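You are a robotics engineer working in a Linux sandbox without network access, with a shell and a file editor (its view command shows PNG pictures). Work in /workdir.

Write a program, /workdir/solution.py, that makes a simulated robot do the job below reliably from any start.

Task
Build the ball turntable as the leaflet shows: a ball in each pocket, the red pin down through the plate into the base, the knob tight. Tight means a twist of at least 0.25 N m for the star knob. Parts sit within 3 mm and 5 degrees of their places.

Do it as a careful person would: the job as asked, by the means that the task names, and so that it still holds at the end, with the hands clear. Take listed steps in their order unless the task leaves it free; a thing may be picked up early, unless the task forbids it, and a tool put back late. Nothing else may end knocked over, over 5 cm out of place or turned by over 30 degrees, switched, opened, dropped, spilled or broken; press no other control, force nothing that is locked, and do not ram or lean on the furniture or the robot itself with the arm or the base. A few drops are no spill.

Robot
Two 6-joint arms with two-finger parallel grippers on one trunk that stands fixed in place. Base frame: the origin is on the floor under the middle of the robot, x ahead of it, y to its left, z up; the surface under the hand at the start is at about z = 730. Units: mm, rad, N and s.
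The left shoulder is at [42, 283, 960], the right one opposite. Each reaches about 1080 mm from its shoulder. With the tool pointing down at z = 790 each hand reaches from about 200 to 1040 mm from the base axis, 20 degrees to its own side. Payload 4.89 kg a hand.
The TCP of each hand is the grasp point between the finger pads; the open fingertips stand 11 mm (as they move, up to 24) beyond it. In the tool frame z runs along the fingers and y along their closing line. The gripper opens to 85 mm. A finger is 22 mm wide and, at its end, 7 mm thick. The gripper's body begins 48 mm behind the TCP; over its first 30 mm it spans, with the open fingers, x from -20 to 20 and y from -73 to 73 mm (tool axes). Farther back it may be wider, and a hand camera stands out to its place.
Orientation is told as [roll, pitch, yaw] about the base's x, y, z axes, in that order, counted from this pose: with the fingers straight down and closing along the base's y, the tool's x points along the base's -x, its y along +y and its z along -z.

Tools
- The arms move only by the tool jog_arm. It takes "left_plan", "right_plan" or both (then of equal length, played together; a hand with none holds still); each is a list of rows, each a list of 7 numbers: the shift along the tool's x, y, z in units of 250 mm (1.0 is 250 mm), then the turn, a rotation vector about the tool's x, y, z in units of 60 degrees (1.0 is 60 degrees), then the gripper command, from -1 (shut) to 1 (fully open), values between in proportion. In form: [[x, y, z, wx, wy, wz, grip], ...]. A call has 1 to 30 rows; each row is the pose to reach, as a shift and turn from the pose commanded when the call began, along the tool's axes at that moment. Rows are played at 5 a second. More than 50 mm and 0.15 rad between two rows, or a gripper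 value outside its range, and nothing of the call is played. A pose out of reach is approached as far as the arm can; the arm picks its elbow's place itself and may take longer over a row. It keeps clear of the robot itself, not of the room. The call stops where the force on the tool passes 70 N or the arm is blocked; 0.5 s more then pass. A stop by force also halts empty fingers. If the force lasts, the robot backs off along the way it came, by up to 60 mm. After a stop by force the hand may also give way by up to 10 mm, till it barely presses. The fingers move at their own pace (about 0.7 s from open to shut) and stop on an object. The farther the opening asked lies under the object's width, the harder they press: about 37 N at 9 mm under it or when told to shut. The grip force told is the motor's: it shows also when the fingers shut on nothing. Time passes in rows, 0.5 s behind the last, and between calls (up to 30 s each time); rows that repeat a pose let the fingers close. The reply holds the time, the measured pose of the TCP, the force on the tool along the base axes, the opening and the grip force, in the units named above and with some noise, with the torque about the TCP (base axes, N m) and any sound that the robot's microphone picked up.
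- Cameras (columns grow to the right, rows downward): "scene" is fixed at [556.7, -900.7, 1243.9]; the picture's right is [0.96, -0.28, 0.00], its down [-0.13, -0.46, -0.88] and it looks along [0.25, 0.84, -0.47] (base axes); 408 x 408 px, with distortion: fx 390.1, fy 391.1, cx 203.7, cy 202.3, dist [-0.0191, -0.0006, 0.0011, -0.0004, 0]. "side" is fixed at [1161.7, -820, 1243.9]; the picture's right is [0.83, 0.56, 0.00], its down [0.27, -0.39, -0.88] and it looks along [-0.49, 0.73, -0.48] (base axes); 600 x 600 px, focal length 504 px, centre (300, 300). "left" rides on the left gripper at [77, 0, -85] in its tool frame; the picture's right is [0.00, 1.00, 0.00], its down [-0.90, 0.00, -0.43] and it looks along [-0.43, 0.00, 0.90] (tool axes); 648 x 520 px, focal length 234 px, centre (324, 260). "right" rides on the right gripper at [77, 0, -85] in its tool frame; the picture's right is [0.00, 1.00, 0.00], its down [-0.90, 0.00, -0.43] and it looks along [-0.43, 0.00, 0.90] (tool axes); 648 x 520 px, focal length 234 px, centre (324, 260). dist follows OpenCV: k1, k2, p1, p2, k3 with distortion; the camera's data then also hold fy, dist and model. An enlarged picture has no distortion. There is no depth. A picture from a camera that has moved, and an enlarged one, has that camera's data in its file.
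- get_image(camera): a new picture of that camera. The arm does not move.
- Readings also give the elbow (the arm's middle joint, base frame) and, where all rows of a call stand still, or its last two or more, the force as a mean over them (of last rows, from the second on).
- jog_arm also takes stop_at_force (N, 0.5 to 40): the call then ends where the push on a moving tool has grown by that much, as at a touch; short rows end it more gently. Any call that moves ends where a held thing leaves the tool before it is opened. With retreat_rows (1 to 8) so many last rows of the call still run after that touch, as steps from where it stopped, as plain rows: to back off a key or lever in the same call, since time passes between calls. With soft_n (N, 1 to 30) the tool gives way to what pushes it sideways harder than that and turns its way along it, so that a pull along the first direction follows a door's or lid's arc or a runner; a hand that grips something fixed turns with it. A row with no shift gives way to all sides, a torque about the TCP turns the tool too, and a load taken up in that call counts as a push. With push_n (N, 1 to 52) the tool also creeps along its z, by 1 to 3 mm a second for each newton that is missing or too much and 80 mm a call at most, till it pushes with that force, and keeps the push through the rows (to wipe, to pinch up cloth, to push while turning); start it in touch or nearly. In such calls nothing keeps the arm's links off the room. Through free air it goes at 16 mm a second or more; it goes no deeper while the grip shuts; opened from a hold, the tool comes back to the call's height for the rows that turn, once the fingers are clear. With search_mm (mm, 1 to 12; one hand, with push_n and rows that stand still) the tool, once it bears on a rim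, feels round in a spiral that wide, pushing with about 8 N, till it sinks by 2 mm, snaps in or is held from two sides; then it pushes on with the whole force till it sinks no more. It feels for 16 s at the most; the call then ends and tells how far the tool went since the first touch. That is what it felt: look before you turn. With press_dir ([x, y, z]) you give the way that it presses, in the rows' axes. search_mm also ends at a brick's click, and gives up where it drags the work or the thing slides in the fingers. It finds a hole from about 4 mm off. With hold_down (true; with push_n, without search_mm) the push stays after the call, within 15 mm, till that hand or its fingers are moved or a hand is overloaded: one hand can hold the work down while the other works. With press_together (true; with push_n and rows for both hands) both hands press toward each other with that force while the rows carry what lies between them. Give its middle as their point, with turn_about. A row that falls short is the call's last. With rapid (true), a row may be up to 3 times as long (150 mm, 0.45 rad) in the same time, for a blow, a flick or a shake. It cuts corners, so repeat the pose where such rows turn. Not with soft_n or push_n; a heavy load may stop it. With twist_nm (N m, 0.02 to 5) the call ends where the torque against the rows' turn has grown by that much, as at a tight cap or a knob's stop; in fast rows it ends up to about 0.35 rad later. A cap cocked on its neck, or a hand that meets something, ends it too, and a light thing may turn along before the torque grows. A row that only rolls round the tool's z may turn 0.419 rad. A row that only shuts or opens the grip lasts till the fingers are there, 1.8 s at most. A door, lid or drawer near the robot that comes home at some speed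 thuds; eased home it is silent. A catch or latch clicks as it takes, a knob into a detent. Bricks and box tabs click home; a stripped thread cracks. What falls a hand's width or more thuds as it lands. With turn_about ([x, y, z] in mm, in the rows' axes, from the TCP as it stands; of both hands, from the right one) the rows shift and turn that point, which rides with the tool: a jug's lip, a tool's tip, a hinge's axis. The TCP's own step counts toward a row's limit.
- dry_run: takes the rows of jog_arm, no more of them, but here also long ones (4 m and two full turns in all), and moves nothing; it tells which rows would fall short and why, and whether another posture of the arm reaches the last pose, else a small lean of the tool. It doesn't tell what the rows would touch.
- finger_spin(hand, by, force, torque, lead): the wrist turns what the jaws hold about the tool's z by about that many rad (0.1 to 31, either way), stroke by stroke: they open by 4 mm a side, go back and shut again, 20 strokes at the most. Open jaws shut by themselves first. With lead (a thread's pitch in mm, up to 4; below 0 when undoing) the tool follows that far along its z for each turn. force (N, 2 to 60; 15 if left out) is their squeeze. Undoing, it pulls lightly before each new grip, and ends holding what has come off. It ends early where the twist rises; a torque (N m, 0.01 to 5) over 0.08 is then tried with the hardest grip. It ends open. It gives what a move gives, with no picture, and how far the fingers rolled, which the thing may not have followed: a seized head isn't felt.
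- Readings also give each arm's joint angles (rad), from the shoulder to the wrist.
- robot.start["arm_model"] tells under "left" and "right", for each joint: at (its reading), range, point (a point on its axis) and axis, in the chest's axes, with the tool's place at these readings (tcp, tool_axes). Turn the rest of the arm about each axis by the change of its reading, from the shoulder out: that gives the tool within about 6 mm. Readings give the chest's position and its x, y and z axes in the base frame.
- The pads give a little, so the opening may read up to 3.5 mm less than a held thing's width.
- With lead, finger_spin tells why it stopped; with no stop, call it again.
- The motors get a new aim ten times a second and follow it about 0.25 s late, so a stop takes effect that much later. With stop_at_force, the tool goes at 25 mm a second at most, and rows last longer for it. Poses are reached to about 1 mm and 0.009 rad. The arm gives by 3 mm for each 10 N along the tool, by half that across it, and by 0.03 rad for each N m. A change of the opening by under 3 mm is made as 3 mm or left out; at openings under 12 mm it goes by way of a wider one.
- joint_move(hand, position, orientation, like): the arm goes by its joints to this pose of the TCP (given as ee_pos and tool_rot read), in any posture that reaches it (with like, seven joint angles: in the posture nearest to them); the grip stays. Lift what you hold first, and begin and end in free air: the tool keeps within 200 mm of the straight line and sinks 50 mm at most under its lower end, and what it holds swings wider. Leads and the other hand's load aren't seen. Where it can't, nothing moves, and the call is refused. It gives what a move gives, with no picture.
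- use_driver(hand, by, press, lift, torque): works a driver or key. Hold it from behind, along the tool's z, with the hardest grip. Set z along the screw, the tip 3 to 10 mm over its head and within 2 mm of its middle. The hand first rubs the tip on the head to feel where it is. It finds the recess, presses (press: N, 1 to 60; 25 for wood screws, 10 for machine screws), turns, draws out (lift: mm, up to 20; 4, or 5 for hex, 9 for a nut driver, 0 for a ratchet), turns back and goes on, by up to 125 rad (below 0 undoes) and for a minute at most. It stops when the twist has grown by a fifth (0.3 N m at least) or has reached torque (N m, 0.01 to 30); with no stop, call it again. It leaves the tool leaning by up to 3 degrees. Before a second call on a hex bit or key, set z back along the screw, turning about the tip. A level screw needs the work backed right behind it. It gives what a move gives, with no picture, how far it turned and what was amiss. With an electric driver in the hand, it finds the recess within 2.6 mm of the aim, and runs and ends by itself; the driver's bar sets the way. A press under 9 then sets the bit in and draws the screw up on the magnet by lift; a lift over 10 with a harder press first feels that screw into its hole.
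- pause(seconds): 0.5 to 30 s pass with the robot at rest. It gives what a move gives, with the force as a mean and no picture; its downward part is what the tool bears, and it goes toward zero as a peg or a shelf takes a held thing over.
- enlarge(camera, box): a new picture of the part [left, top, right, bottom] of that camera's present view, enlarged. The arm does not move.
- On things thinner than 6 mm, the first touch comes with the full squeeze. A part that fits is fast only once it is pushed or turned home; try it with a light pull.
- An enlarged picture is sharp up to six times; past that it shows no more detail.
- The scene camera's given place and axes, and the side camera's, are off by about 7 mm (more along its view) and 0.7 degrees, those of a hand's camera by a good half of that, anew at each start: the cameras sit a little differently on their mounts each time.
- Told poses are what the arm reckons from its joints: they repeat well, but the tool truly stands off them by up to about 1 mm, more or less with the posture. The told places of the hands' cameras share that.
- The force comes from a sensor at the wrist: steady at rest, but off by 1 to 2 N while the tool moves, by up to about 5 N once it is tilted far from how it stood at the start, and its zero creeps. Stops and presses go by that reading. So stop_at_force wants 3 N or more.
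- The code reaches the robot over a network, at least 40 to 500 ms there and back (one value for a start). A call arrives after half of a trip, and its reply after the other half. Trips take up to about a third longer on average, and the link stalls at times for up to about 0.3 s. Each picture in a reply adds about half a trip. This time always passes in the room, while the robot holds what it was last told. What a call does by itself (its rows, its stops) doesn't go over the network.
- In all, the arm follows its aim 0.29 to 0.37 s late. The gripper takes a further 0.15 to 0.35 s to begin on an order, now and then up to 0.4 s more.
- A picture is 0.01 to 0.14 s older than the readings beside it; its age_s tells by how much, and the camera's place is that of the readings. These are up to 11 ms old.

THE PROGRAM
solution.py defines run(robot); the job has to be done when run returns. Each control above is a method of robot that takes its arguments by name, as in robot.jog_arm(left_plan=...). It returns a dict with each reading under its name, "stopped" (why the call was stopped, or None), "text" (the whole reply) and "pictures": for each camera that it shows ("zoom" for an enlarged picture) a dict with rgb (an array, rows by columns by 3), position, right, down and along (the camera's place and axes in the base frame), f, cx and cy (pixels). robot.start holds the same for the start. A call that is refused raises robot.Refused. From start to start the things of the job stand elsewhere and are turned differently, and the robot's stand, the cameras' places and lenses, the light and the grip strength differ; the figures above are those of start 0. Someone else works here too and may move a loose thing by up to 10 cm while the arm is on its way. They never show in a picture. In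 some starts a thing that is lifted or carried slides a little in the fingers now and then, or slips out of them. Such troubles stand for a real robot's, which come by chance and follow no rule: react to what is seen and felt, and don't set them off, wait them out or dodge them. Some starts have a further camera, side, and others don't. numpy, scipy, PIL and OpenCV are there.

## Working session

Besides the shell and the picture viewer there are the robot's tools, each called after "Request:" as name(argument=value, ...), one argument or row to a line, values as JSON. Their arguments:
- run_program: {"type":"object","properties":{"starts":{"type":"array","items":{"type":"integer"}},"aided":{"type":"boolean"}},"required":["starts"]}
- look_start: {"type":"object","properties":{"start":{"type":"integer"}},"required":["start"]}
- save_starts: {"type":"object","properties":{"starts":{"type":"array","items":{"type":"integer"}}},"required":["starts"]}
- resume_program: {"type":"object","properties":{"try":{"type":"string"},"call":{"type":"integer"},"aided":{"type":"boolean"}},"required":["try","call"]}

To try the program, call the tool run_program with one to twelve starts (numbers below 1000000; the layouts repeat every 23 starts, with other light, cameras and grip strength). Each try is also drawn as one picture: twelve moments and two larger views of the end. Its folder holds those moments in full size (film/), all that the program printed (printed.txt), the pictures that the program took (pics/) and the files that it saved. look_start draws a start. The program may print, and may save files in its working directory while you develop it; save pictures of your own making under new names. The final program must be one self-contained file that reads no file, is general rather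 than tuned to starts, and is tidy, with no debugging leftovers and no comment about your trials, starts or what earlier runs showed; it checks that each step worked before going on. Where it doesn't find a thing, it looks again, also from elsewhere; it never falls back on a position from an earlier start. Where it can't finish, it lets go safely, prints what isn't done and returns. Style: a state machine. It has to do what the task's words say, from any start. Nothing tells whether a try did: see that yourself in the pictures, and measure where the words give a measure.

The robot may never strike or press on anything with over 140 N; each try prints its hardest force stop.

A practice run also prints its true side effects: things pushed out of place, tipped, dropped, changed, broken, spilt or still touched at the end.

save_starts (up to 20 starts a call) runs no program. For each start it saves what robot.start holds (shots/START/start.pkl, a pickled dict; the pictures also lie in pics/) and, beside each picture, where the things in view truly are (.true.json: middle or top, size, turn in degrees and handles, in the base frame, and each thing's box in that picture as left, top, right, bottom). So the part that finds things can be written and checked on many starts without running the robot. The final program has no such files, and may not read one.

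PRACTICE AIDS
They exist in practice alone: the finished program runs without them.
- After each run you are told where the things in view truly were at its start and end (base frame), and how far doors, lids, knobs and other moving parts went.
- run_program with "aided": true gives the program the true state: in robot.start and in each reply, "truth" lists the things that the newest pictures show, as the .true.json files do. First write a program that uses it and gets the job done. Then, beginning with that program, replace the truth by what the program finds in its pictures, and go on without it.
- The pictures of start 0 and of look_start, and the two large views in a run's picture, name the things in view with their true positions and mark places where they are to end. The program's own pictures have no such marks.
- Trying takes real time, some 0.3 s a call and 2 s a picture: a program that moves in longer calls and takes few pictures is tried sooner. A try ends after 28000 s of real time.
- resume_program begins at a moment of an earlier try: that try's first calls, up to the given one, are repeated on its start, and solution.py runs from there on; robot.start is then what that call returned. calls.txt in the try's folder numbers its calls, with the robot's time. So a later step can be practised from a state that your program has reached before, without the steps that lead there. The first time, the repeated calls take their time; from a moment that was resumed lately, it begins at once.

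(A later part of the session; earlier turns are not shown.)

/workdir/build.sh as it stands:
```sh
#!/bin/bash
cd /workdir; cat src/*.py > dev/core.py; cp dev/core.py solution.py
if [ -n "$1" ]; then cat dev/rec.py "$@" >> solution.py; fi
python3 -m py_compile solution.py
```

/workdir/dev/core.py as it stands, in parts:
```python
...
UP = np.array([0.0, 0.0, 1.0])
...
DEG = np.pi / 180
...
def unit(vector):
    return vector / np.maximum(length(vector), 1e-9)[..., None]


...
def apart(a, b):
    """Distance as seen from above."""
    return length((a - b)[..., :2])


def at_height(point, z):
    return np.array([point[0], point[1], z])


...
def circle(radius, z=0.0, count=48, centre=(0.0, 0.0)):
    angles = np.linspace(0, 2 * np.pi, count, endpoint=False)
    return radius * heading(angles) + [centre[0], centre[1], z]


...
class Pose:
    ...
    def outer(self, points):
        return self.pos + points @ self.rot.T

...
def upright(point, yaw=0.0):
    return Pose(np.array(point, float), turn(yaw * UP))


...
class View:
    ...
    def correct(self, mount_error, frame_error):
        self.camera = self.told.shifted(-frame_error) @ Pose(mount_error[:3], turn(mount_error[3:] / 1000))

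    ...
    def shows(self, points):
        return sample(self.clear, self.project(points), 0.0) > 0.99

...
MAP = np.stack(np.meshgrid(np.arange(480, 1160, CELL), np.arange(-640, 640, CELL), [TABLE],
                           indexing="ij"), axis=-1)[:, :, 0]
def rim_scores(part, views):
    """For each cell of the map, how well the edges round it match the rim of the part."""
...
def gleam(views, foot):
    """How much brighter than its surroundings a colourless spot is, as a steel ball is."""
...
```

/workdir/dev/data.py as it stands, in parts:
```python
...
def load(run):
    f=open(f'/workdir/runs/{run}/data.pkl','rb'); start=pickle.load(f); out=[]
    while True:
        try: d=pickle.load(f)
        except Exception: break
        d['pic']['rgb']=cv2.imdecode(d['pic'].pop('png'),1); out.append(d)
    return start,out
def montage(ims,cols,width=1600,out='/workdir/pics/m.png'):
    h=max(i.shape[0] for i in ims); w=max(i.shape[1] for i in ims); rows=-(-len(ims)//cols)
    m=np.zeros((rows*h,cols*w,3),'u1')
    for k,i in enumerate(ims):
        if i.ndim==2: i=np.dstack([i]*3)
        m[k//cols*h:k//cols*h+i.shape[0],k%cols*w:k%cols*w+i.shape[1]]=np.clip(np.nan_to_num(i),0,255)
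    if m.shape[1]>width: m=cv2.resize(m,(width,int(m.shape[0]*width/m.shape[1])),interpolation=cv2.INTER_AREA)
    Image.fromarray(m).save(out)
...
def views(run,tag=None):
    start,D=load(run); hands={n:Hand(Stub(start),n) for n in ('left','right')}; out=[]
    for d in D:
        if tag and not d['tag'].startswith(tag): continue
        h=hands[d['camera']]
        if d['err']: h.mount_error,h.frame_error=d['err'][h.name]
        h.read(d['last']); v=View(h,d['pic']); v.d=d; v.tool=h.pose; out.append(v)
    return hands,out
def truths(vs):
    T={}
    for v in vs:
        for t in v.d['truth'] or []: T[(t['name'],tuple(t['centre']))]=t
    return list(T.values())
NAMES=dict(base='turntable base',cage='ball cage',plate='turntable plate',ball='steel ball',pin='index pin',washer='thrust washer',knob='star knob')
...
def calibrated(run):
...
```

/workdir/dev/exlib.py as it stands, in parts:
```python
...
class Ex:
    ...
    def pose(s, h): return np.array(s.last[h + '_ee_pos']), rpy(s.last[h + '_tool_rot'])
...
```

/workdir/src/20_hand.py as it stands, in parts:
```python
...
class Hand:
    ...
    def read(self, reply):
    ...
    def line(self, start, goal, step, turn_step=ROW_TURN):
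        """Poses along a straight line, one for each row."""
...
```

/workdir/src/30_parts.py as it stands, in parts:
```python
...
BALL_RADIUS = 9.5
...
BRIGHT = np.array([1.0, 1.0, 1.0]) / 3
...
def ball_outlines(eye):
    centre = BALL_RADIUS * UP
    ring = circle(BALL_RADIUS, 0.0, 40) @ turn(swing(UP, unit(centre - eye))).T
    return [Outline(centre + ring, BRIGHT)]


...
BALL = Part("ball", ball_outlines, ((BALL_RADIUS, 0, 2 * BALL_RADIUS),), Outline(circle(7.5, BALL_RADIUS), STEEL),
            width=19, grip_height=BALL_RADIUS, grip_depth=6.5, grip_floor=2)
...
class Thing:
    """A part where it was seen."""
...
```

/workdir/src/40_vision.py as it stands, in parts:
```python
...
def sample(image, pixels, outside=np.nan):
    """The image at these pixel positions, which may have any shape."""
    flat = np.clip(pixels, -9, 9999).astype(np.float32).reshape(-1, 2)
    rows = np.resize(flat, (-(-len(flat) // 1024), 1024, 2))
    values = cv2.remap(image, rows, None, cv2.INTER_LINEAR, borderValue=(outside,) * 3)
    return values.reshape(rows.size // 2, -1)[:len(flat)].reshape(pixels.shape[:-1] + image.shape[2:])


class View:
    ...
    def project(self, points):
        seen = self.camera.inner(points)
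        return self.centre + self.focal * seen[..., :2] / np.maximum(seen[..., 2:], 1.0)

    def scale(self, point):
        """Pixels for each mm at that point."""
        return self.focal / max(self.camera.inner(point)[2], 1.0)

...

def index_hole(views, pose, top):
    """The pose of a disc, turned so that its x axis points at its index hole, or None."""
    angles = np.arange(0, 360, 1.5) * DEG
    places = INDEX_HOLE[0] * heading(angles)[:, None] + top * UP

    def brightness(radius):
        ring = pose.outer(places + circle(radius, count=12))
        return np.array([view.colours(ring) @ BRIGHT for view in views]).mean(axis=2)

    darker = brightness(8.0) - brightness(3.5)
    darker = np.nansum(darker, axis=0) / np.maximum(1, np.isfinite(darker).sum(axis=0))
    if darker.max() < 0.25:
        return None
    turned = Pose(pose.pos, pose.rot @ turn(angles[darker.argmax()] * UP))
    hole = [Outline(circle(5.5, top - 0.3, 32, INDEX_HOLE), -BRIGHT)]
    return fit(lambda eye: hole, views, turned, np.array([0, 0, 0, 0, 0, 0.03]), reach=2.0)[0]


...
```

View /workdir/pics/m.png

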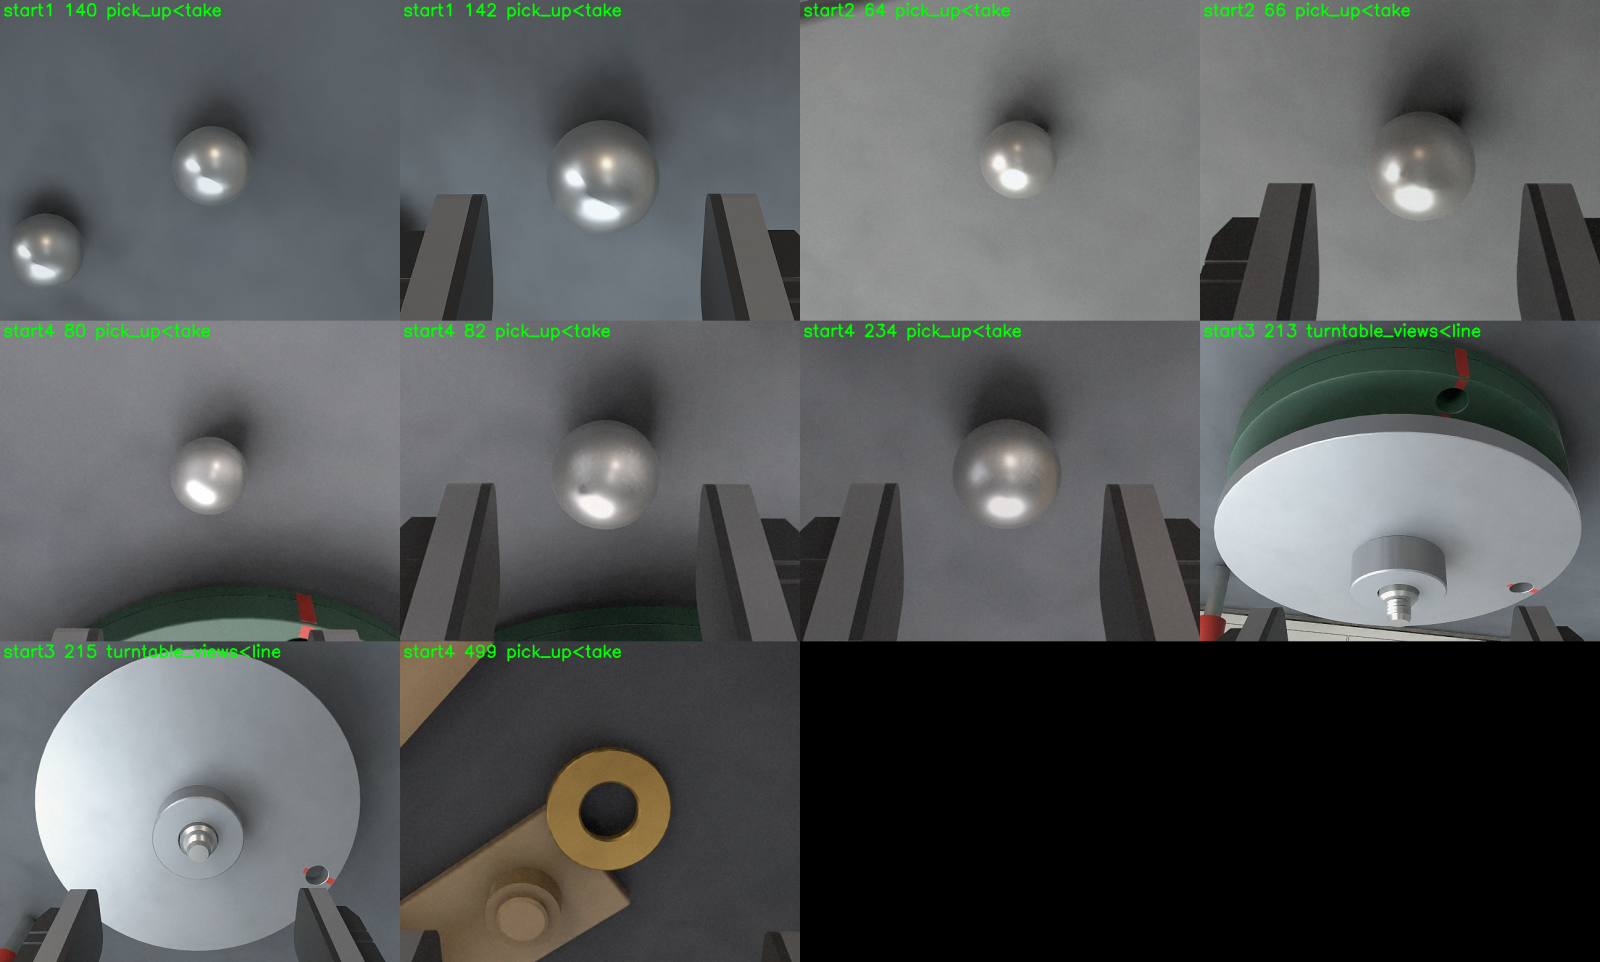

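```bash
cd /workdir && python3 - <<'E'
p='dev/data.py'; s=open(p).read()
s=s.replace("""start=pickle.load(f); out=[]""","""start=pickle.load(f); out=[]""")
s+='''
def say(*a): print(*a)
'''
open(p,'w').write(s)
p='src/40_vision.py'; s=open(p).read()
s=s.replace('''def index_hole(''','''def roundness(view, centres):
    """For each of these centres, how much of a ball's faint outline the view shows round it."""
    middle = centres.mean(axis=0)
    image = np.log(view.rgb @ BRIGHT + 10).astype(np.float32)
    fine = max(0.6, 0.15 * view.scale(middle))
    image = cv2.GaussianBlur(image, (0, 0), fine) - cv2.GaussianBlur(image, (0, 0), 3 * fine)
    slopes = np.dstack([*np.gradient(image)[::-1], np.zeros_like(image)]) * fine / 0.004
    ring = ball_outlines(view.camera.pos - middle + BALL_RADIUS * UP)[0].points - BALL_RADIUS * UP
    pixels = view.project(middle + ring)
    along = unit(np.roll(pixels, -1, axis=0) - np.roll(pixels, 1, axis=0))
    pixels = view.project(centres[:, None] + ring)
    slope = sample(slopes.astype(np.float32), pixels, 0.0)[..., :2]
    across, along = (np.sum(slope * way, axis=-1) for way in (along[:, ::-1] * [1, -1], along))
    across = ndimage.uniform_filter1d(across, 3, axis=1, mode="wrap")
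    votes = (across ** 2 - along ** 2) / (across ** 2 + along ** 2 + 1)
    return np.mean(votes * sample(view.clear, pixels, 0.0), axis=1)


def locate_ball(views, guess, radius, heights=(0.0,)):
    """Finds a ball within `radius` mm of the guess, and at one of these heights over it."""
    centre = guess.pos + BALL_RADIUS * UP
    step = max(0.4, 1.2 / np.mean([view.scale(centre) for view in views]))
    for _ in range(2):
        ticks = np.arange(-radius, radius + step / 2, step)
        centres = centre + np.stack(np.meshgrid(ticks, ticks, heights), axis=-1).reshape(-1, 3)
        scores = np.mean([roundness(view, centres) for view in views], axis=0)
        centre, radius, step, heights = centres[scores.argmax()], step, step / 4, (0.0,)
    return Thing(BALL, upright(centre - BALL_RADIUS * UP), scores.max())


def index_hole(''')
open(p,'w').write(s)
p='src/30_parts.py'; s=open(p).read()
s=s.replace("circle(BALL_RADIUS, 0.0, 40)","circle(BALL_RADIUS, 0.0, 72)")
open(p,'w').write(s)
E
./build.sh; cd dev; cat > t_ball.py <<'E'
from data import *
import sys,time
rng=np.random.default_rng(0)
for run in sys.argv[1:]:
    hands,V=views(run,'pick_up'); out=[]; seen=set()
    for v in V:
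        T=[np.array(t['centre'],float) for t in v.d['truth'] if t['name']=='steel ball']
        T=[t for t in T if apart(t,v.tool.pos)<25 and t[2]<745]
        if not T or abs(v.hand.width-31)>100: continue
        t=at_height(min(T,key=lambda t:apart(t,v.tool.pos)),730); key=(tuple(t),v.tool.pos[2]>840)
        if key in seen: continue
        seen.add(key); t0=time.time()
        b=locate_ball([v],upright(t+[*rng.uniform(-5,5,2),0]),12.)
        f=locate_ball([v],upright(t+22*v.tool.rot[:,0]*[1,1,0]),8.)
        out.append([*(t-b.pose.pos)[:2],b.support,f.support,gleam([v],b.pose.pos),key[1],time.time()-t0])
    o=np.array(out); print(run,len(o),'err mean',o[:,:2].mean(0),'maxdev',abs(o[:,:2]-o[:,:2].mean(0)).max(0),'sup',o[:,2].min().round(2),np.median(o[:,2]).round(2),'false',o[:,3].max().round(2),'gleam',o[:,4].min().round(2),'t',o[:,6].mean().round(2))
E
python3 t_ball.py 007_start0 012_start1 012_start2 012_start3 012_start4
```

```text
007_start0 8 err mean [0.37 0.53] maxdev [0.64 0.44] sup 0.78 0.87 false 0.08 gleam 0.74 t 0.08
012_start1 12 err mean [0.09 0.46] maxdev [0.48 0.85] sup 0.72 0.88 false 0.12 gleam 0.28 t 0.08
012_start2 2 err mean [-0.18 -0.75] maxdev [0.04 0.03] sup 0.71 0.72 false -0.02 gleam 0.13 t 0.08
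012_start3 16 err mean [-0.23 -0.33] maxdev [0.71 0.63] sup 0.7 0.84 false 0.12 gleam 0.34 t 0.09
012_start4 16 err mean [0.81 0.64] maxdev [0.57 0.76] sup 0.64 0.78 false 0.07 gleam 0.34 t 0.08
```

```bash
cd /workdir/dev; cat >> data.py <<'E'
def surveys(run):
    """Lists of calibrated survey views."""
    if run.startswith('006'):
        hands,V,T,b=calibrated(run); return [[v for v in V if v.d['tag']=='survey']]
    hands,V=views(run); err=V[-1].d['err']; S=[v for v in V if v.d['tag'].split('<')[0] in('survey','scan')]
    for v in S: v.correct(*err[v.hand.name])
    return [S[i:i+8] for i in range(0,len(S)-7,8)]
E
cat > t_s.py <<'E'
from data import *
import sys,time
for run in sys.argv[1:]:
  for S in surveys(run)[:2]:
    T=truths(S); B=np.array([t['centre'] for t in T if t['name']=='steel ball' and t['centre'][2]<745])
    big=[(np.array(t['centre']),t['size'][0]/2) for t in T if t['name'] in NAMES.values() and t['name']!='steel ball']
    sc=rim_scores(BALL,S)
    for c,r in big: sc[apart(MAP,c)<r+5]=0
    peaks=np.argwhere((sc==ndimage.maximum_filter(sc,9))&(sc>0.03)); peaks=peaks[np.argsort(-sc[tuple(peaks.T)])][:25]
    R=[]; t0=time.time()
    for k,(i,j) in enumerate(peaks):
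        f=MAP[i,j]; vs=[v for v in S if v.shows(f+9.5*UP)]
        if not vs: continue
        b=locate_ball(vs,upright(f),4.); R.append([apart(B,b.pose.pos).min(),k,sc[i,j],b.support,gleam(vs,b.pose.pos)])
    R=np.array(R); t=R[:,0]<5
    print(run,t.sum(),len(B),'rank',R[t,1].max(),'err',R[t,0].max().round(1),'true min',R[t,2:].min(0),'false max',R[~t,2:].max(0),round(time.time()-t0,1))
E
python3 t_s.py 006_start0 006_start26 006_start29 006_start34 012_start1 012_start2 012_start3 012_start4; grep -h -m1 '^# loose' ../runs/012_start*/log.txt | sed "s/'//g; s/, 0.0)/)/g;s/, /,/g" | cut -c1-420
```

```text
006_start0 8 8 rank 7.0 err 1.2 true min [0.49 0.58 0.65] false max [0.4  0.34 0.36] 1.2
006_start26 8 8 rank 7.0 err 1.9 true min [0.5  0.61 0.51] false max [0.4  0.35 0.42] 1.6
006_start29 8 8 rank 7.0 err 1.2 true min [0.52 0.61 0.66] false max [0.4  0.34 0.45] 1.6
006_start34 8 8 rank 7.0 err 2.7 true min [0.57 0.55 0.71] false max [0.36 0.43 0.4 ] 1.5
012_start1 8 8 rank 7.0 err 1.6 true min [0.45 0.57 0.43] false max [0.4  0.32 0.36] 1.3
012_start1 3 3 rank 2.0 err 2.2 true min [0.47 0.64 0.38] false max [0.41 0.32 0.34] 1.5
012_start2 8 8 rank 7.0 err 1.6 true min [0.47 0.56 0.33] false max [0.38 0.3  0.48] 1.7
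012_start2 8 8 rank 7.0 err 2.1 true min [0.45 0.62 0.31] false max [0.42 0.31 0.37] 1.9
012_start3 8 8 rank 7.0 err 2.2 true min [0.49 0.56 0.52] false max [0.37 0.34 0.37] 1.4
# loose [(cage,[661,114,730],0.89,np.float64(0.0)),(plate,[903,107,730],0.74,np.float64(0.0)),(pin,[742,-423,730],1.0,np.float64(0.0)),(washer,[958,-210,746],0.64,np.float64(0.0)),(knob,[665,-24,730],0.73,np.float64(0.0)),(ball,[698,-374,730],0.7,np.float64(0.0)),(ball,[746,-376,730],0.69,np.float64(0.0)),(ball,[734,-72,730],0.65,np.float64(0.0)),(ball,[622,-264,730],0.64,np.float64(0.0)),(ball,[920,-408,730],0.64,np
# loose [(cage,[682,279,730],0.89,np.float64(0.0)),(plate,[920,241,730],0.71,np.float64(0.0)),(pin,[704,-209,730],0.94,np.float64(0.0)),(washer,[921,-101,746],0.56,np.float64(0.0)),(knob,[669,-10,730],0.72,np.float64(0.0)),(ball,[1006,2,730],0.87,np.float64(0.0)),(ball,[1016,-38,730],0.86,np.float64(0.0)),(ball,[638,126,730],0.86,np.float64(0.0)),(ball,[794,-278,730],0.8,np.float64(0.0)),(ball,[706,60,730],0.77,np.fl
# loose [(cage,[651,128,730],0.86,np.float64(0.0)),(plate,[853,140,730],0.78,np.float64(0.0)),(pin,[969,-124,730],0.74,np.float64(0.0)),(washer,[907,-190,746],0.59,np.float64(0.0)),(knob,[716,-50,730],0.57,np.float64(0.0)),(ball,[854,-400,730],0.76,np.float64(0.0)),(ball,[940,-340,730],0.76,np.float64(0.0)),(ball,[624,-110,730],0.73,np.float64(0.0)),(ball,[672,-114,730],0.71,np.float64(0.0)),(ball,[638,-204,730],0.69
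# loose [(cage,[662,50,730],0.82,np.float64(0.0)),(plate,[862,105,730],0.76,np.float64(0.0)),(pin,[987,-60,730],0.74,np.float64(0.0)),(washer,[922,-268,746],0.69,np.float64(0.0)),(knob,[899,-411,730],0.73,np.float64(0.0)),(ball,[976,-312,730],0.94,np.float64(0.0)),(ball,[830,-380,730],0.93,np.float64(0.0)),(ball,[978,-170,730],0.93,np.float64(0.0)),(ball,[1016,-372,730],0.82,np.float64(0.0)),(ball,[746,-126,730],0.72Traceback (most recent call last):
  File "/workdir/dev/t_s.py", line 14, in <module>
    b=locate_ball(vs,upright(f),4.); R.append([apart(B,b.pose.pos).min(),k,sc[i,j],b.support,gleam(vs,b.pose.pos)])
                                               ~~~~~^^^^^^^^^^^^^^
  File "/workdir/dev/core.py", line 52, in apart
    return length((a - b)[..., :2])
                   ~~^~~
ValueError: operands could not be broadcast together with shapes (0,) (3,) 
```

```bash
cd /workdir/dev; cat > t_m.py <<'E'
from data import *
hands,V=views('012_start3'); ims=[]
print([(v.d['n'],v.d['tag']) for v in V if 185<v.d['n']<216])
b=upright([850.9,-42.2,730],np.pi); p=upright([850.9,-42.2,769],(172-90)*DEG)
g=np.stack(np.meshgrid(np.arange(50,80,.1),np.arange(-10,10,.1),[0.]),-1)[:,:,0]
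def patch(v,pose,pts):
    im=sample(v.rgb,v.project(pose.outer(pts)),0.); im=(255*(im/255)**.7).astype('u1').copy()
    for k in range(0,300,50): cv2.line(im,(k,0),(k,8),(0,255,255),1)
    for k in range(0,200,50): cv2.line(im,(0,k),(8,k),(0,255,255),1)
    return im
for v in V:
    if v.d['tag'].startswith('pocket_views<count'): ims.append(patch(v,b,g+20*UP))
    if v.d['n'] in(213,215): 
        ims.append(patch(v,p,g+8*UP))
        if v.d['n']==213: w=g.copy(); w[...,2]=g[...,0]-55; w[...,0]=75; ims.append(patch(v,b,w)); ims.append(patch(v,b,g+20*UP))
montage(ims,3,1600)
E
python3 t_m.py
```

```text
[(187, 'pocket_views<count_balls'), (189, 'pocket_views<count_balls'), (192, 'pick_up<take'), (194, 'pick_up<take'), (199, 'look_past<hover<fit_disc'), (201, 'see<fit_disc'), (208, 'leave_seated<fit_disc'), (210, 'leave_seated<fit_disc'), (213, 'turntable_views<line_up_holes'), (215, 'turntable_views<line_up_holes')]
```

View /workdir/pics/m.png

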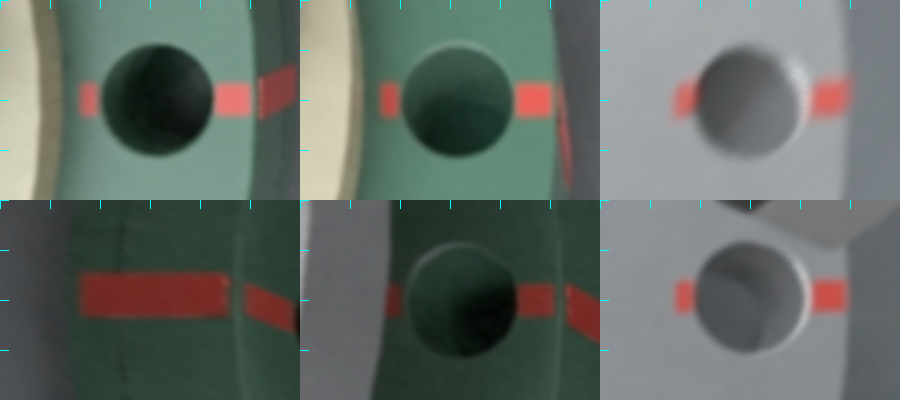

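```bash
cd /workdir && ls -la . src dev runs && wc -l src/*
```

```text
.:
total 124
drwxr-xr-x  9 agent agent  4096 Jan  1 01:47 .
drwxr-xr-x 22 root  root   4096 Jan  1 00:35 ..
drwxr-xr-x  2 agent agent  4096 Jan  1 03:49 __pycache__
-rwxr-xr-x  1 agent agent   174 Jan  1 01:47 build.sh
-rw-r--r--  1 agent agent   446 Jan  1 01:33 chk.py
drwxr-xr-x  2 agent agent  4096 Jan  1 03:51 dev
drwxr-xr-x  2 agent agent  4096 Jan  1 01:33 pics
drwxr-xr-x 19 agent agent  4096 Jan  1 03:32 runs
drwxr-xr-x 14 agent agent  4096 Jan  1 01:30 shots
-rw-r--r--  1 agent agent   917 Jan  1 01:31 show.py
-rw-r--r--  1 agent agent 70771 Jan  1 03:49 solution.py
drwxr-xr-x  2 agent agent  4096 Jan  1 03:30 src
drwxr-xr-x  3 agent agent  4096 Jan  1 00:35 start0

dev:
total 564
drwxr-xr-x 2 agent agent   4096 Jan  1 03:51 .
drwxr-xr-x 9 agent agent   4096 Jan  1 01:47 ..
-rw-r--r-- 1 agent agent    405 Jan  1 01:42 cal0.pkl
-rw-r--r-- 1 agent agent   2232 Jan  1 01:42 cal0.py
-rw-r--r-- 1 agent agent    863 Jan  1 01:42 cal1.py
-rw-r--r-- 1 agent agent   1203 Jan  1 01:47 collect.py
-rw-r--r-- 1 agent agent  70771 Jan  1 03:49 core.py
-rw-r--r-- 1 agent agent   3231 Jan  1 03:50 data.py
-rw-r--r-- 1 agent agent   3096 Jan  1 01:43 dims.py
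-rw-r--r-- 1 agent agent   2772 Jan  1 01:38 exlib.py
-rw-r--r-- 1 agent agent   5078 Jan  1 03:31 hook.py
-rw-r--r-- 1 agent agent  98019 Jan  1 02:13 hook7.py
-rw-r--r-- 1 agent agent  98653 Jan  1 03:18 hook8.py
-rw-r--r-- 1 agent agent    891 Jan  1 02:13 mk7.py
-rw-r--r-- 1 agent agent    399 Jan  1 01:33 mont.py
-rw-r--r-- 1 agent agent   3169 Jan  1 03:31 rec.py
-rw-r--r-- 1 agent agent    631 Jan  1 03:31 resume.py
-rw-r--r-- 1 agent agent 192212 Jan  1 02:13 s7.pkl
-rw-r--r-- 1 agent agent    925 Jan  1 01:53 t1.py
-rw-r--r-- 1 agent agent   1004 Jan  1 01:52 t2.py
-rw-r--r-- 1 agent agent    757 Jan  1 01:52 t3.py
-rw-r--r-- 1 agent agent    781 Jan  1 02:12 t_b.py
-rw-r--r-- 1 agent agent   1030 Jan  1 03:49 t_ball.py
-rw-r--r-- 1 agent agent    397 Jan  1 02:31 t_k.py
-rw-r--r-- 1 agent agent   1662 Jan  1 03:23 t_k2.py
-rw-r--r-- 1 agent agent    858 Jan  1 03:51 t_m.py
-rw-r--r-- 1 agent agent    741 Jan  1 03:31 t_p.py
-rw-r--r-- 1 agent agent    955 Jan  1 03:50 t_s.py
-rw-r--r-- 1 agent agent   1177 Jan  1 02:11 t_w.py
-rw-r--r-- 1 agent agent    399 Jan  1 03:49 t_x.py

runs:
total 76
drwxr-xr-x 19 agent agent 4096 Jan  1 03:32 .
drwxr-xr-x  9 agent agent 4096 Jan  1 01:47 ..
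drwxr-xr-x  4 agent agent 4096 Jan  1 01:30 002_start0
drwxr-xr-x  4 agent agent 4096 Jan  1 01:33 003_start0
drwxr-xr-x  4 agent agent 4096 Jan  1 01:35 004_start0
drwxr-xr-x  4 agent agent 4096 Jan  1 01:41 005_start0
drwxr-xr-x  4 agent agent 4096 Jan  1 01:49 006_start0
drwxr-xr-x  4 agent agent 4096 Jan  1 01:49 006_start26
drwxr-xr-x  4 agent agent 4096 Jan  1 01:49 006_start29
drwxr-xr-x  4 agent agent 4096 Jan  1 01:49 006_start34
drwxr-xr-x  4 agent agent 4096 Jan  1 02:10 007_start0
drwxr-xr-x  4 agent agent 4096 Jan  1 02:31 008_start0
drwxr-xr-x  4 agent agent 4096 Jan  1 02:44 009_start0
drwxr-xr-x  4 agent agent 4096 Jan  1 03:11 010_start0
drwxr-xr-x  4 agent agent 4096 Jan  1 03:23 011_start0
drwxr-xr-x  4 agent agent 4096 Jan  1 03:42 012_start1
drwxr-xr-x  4 agent agent 4096 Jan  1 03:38 012_start2
drwxr-xr-x  4 agent agent 4096 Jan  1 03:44 012_start3
drwxr-xr-x  4 agent agent 4096 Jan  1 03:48 012_start4

src:
total 92
drwxr-xr-x 2 agent agent  4096 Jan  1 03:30 .
drwxr-xr-x 9 agent agent  4096 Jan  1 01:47 ..
-rw-r--r-- 1 agent agent  3161 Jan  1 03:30 10_geometry.py
-rw-r--r-- 1 agent agent 10260 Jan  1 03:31 20_hand.py
-rw-r--r-- 1 agent agent  5993 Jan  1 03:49 30_parts.py
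-rw-r--r-- 1 agent agent 13042 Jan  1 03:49 40_vision.py
-rw-r--r-- 1 agent agent  6067 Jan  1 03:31 50_table.py
-rw-r--r-- 1 agent agent  5491 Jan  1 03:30 60_plan.py
-rw-r--r-- 1 agent agent  6342 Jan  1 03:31 65_bench.py
-rw-r--r-- 1 agent agent 20415 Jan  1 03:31 70_job.py
  118 src/10_geometry.py
  214 src/20_hand.py
  152 src/30_parts.py
  262 src/40_vision.py
  123 src/50_table.py
  125 src/60_plan.py
  131 src/65_bench.py
  453 src/70_job.py
 1578 total
```

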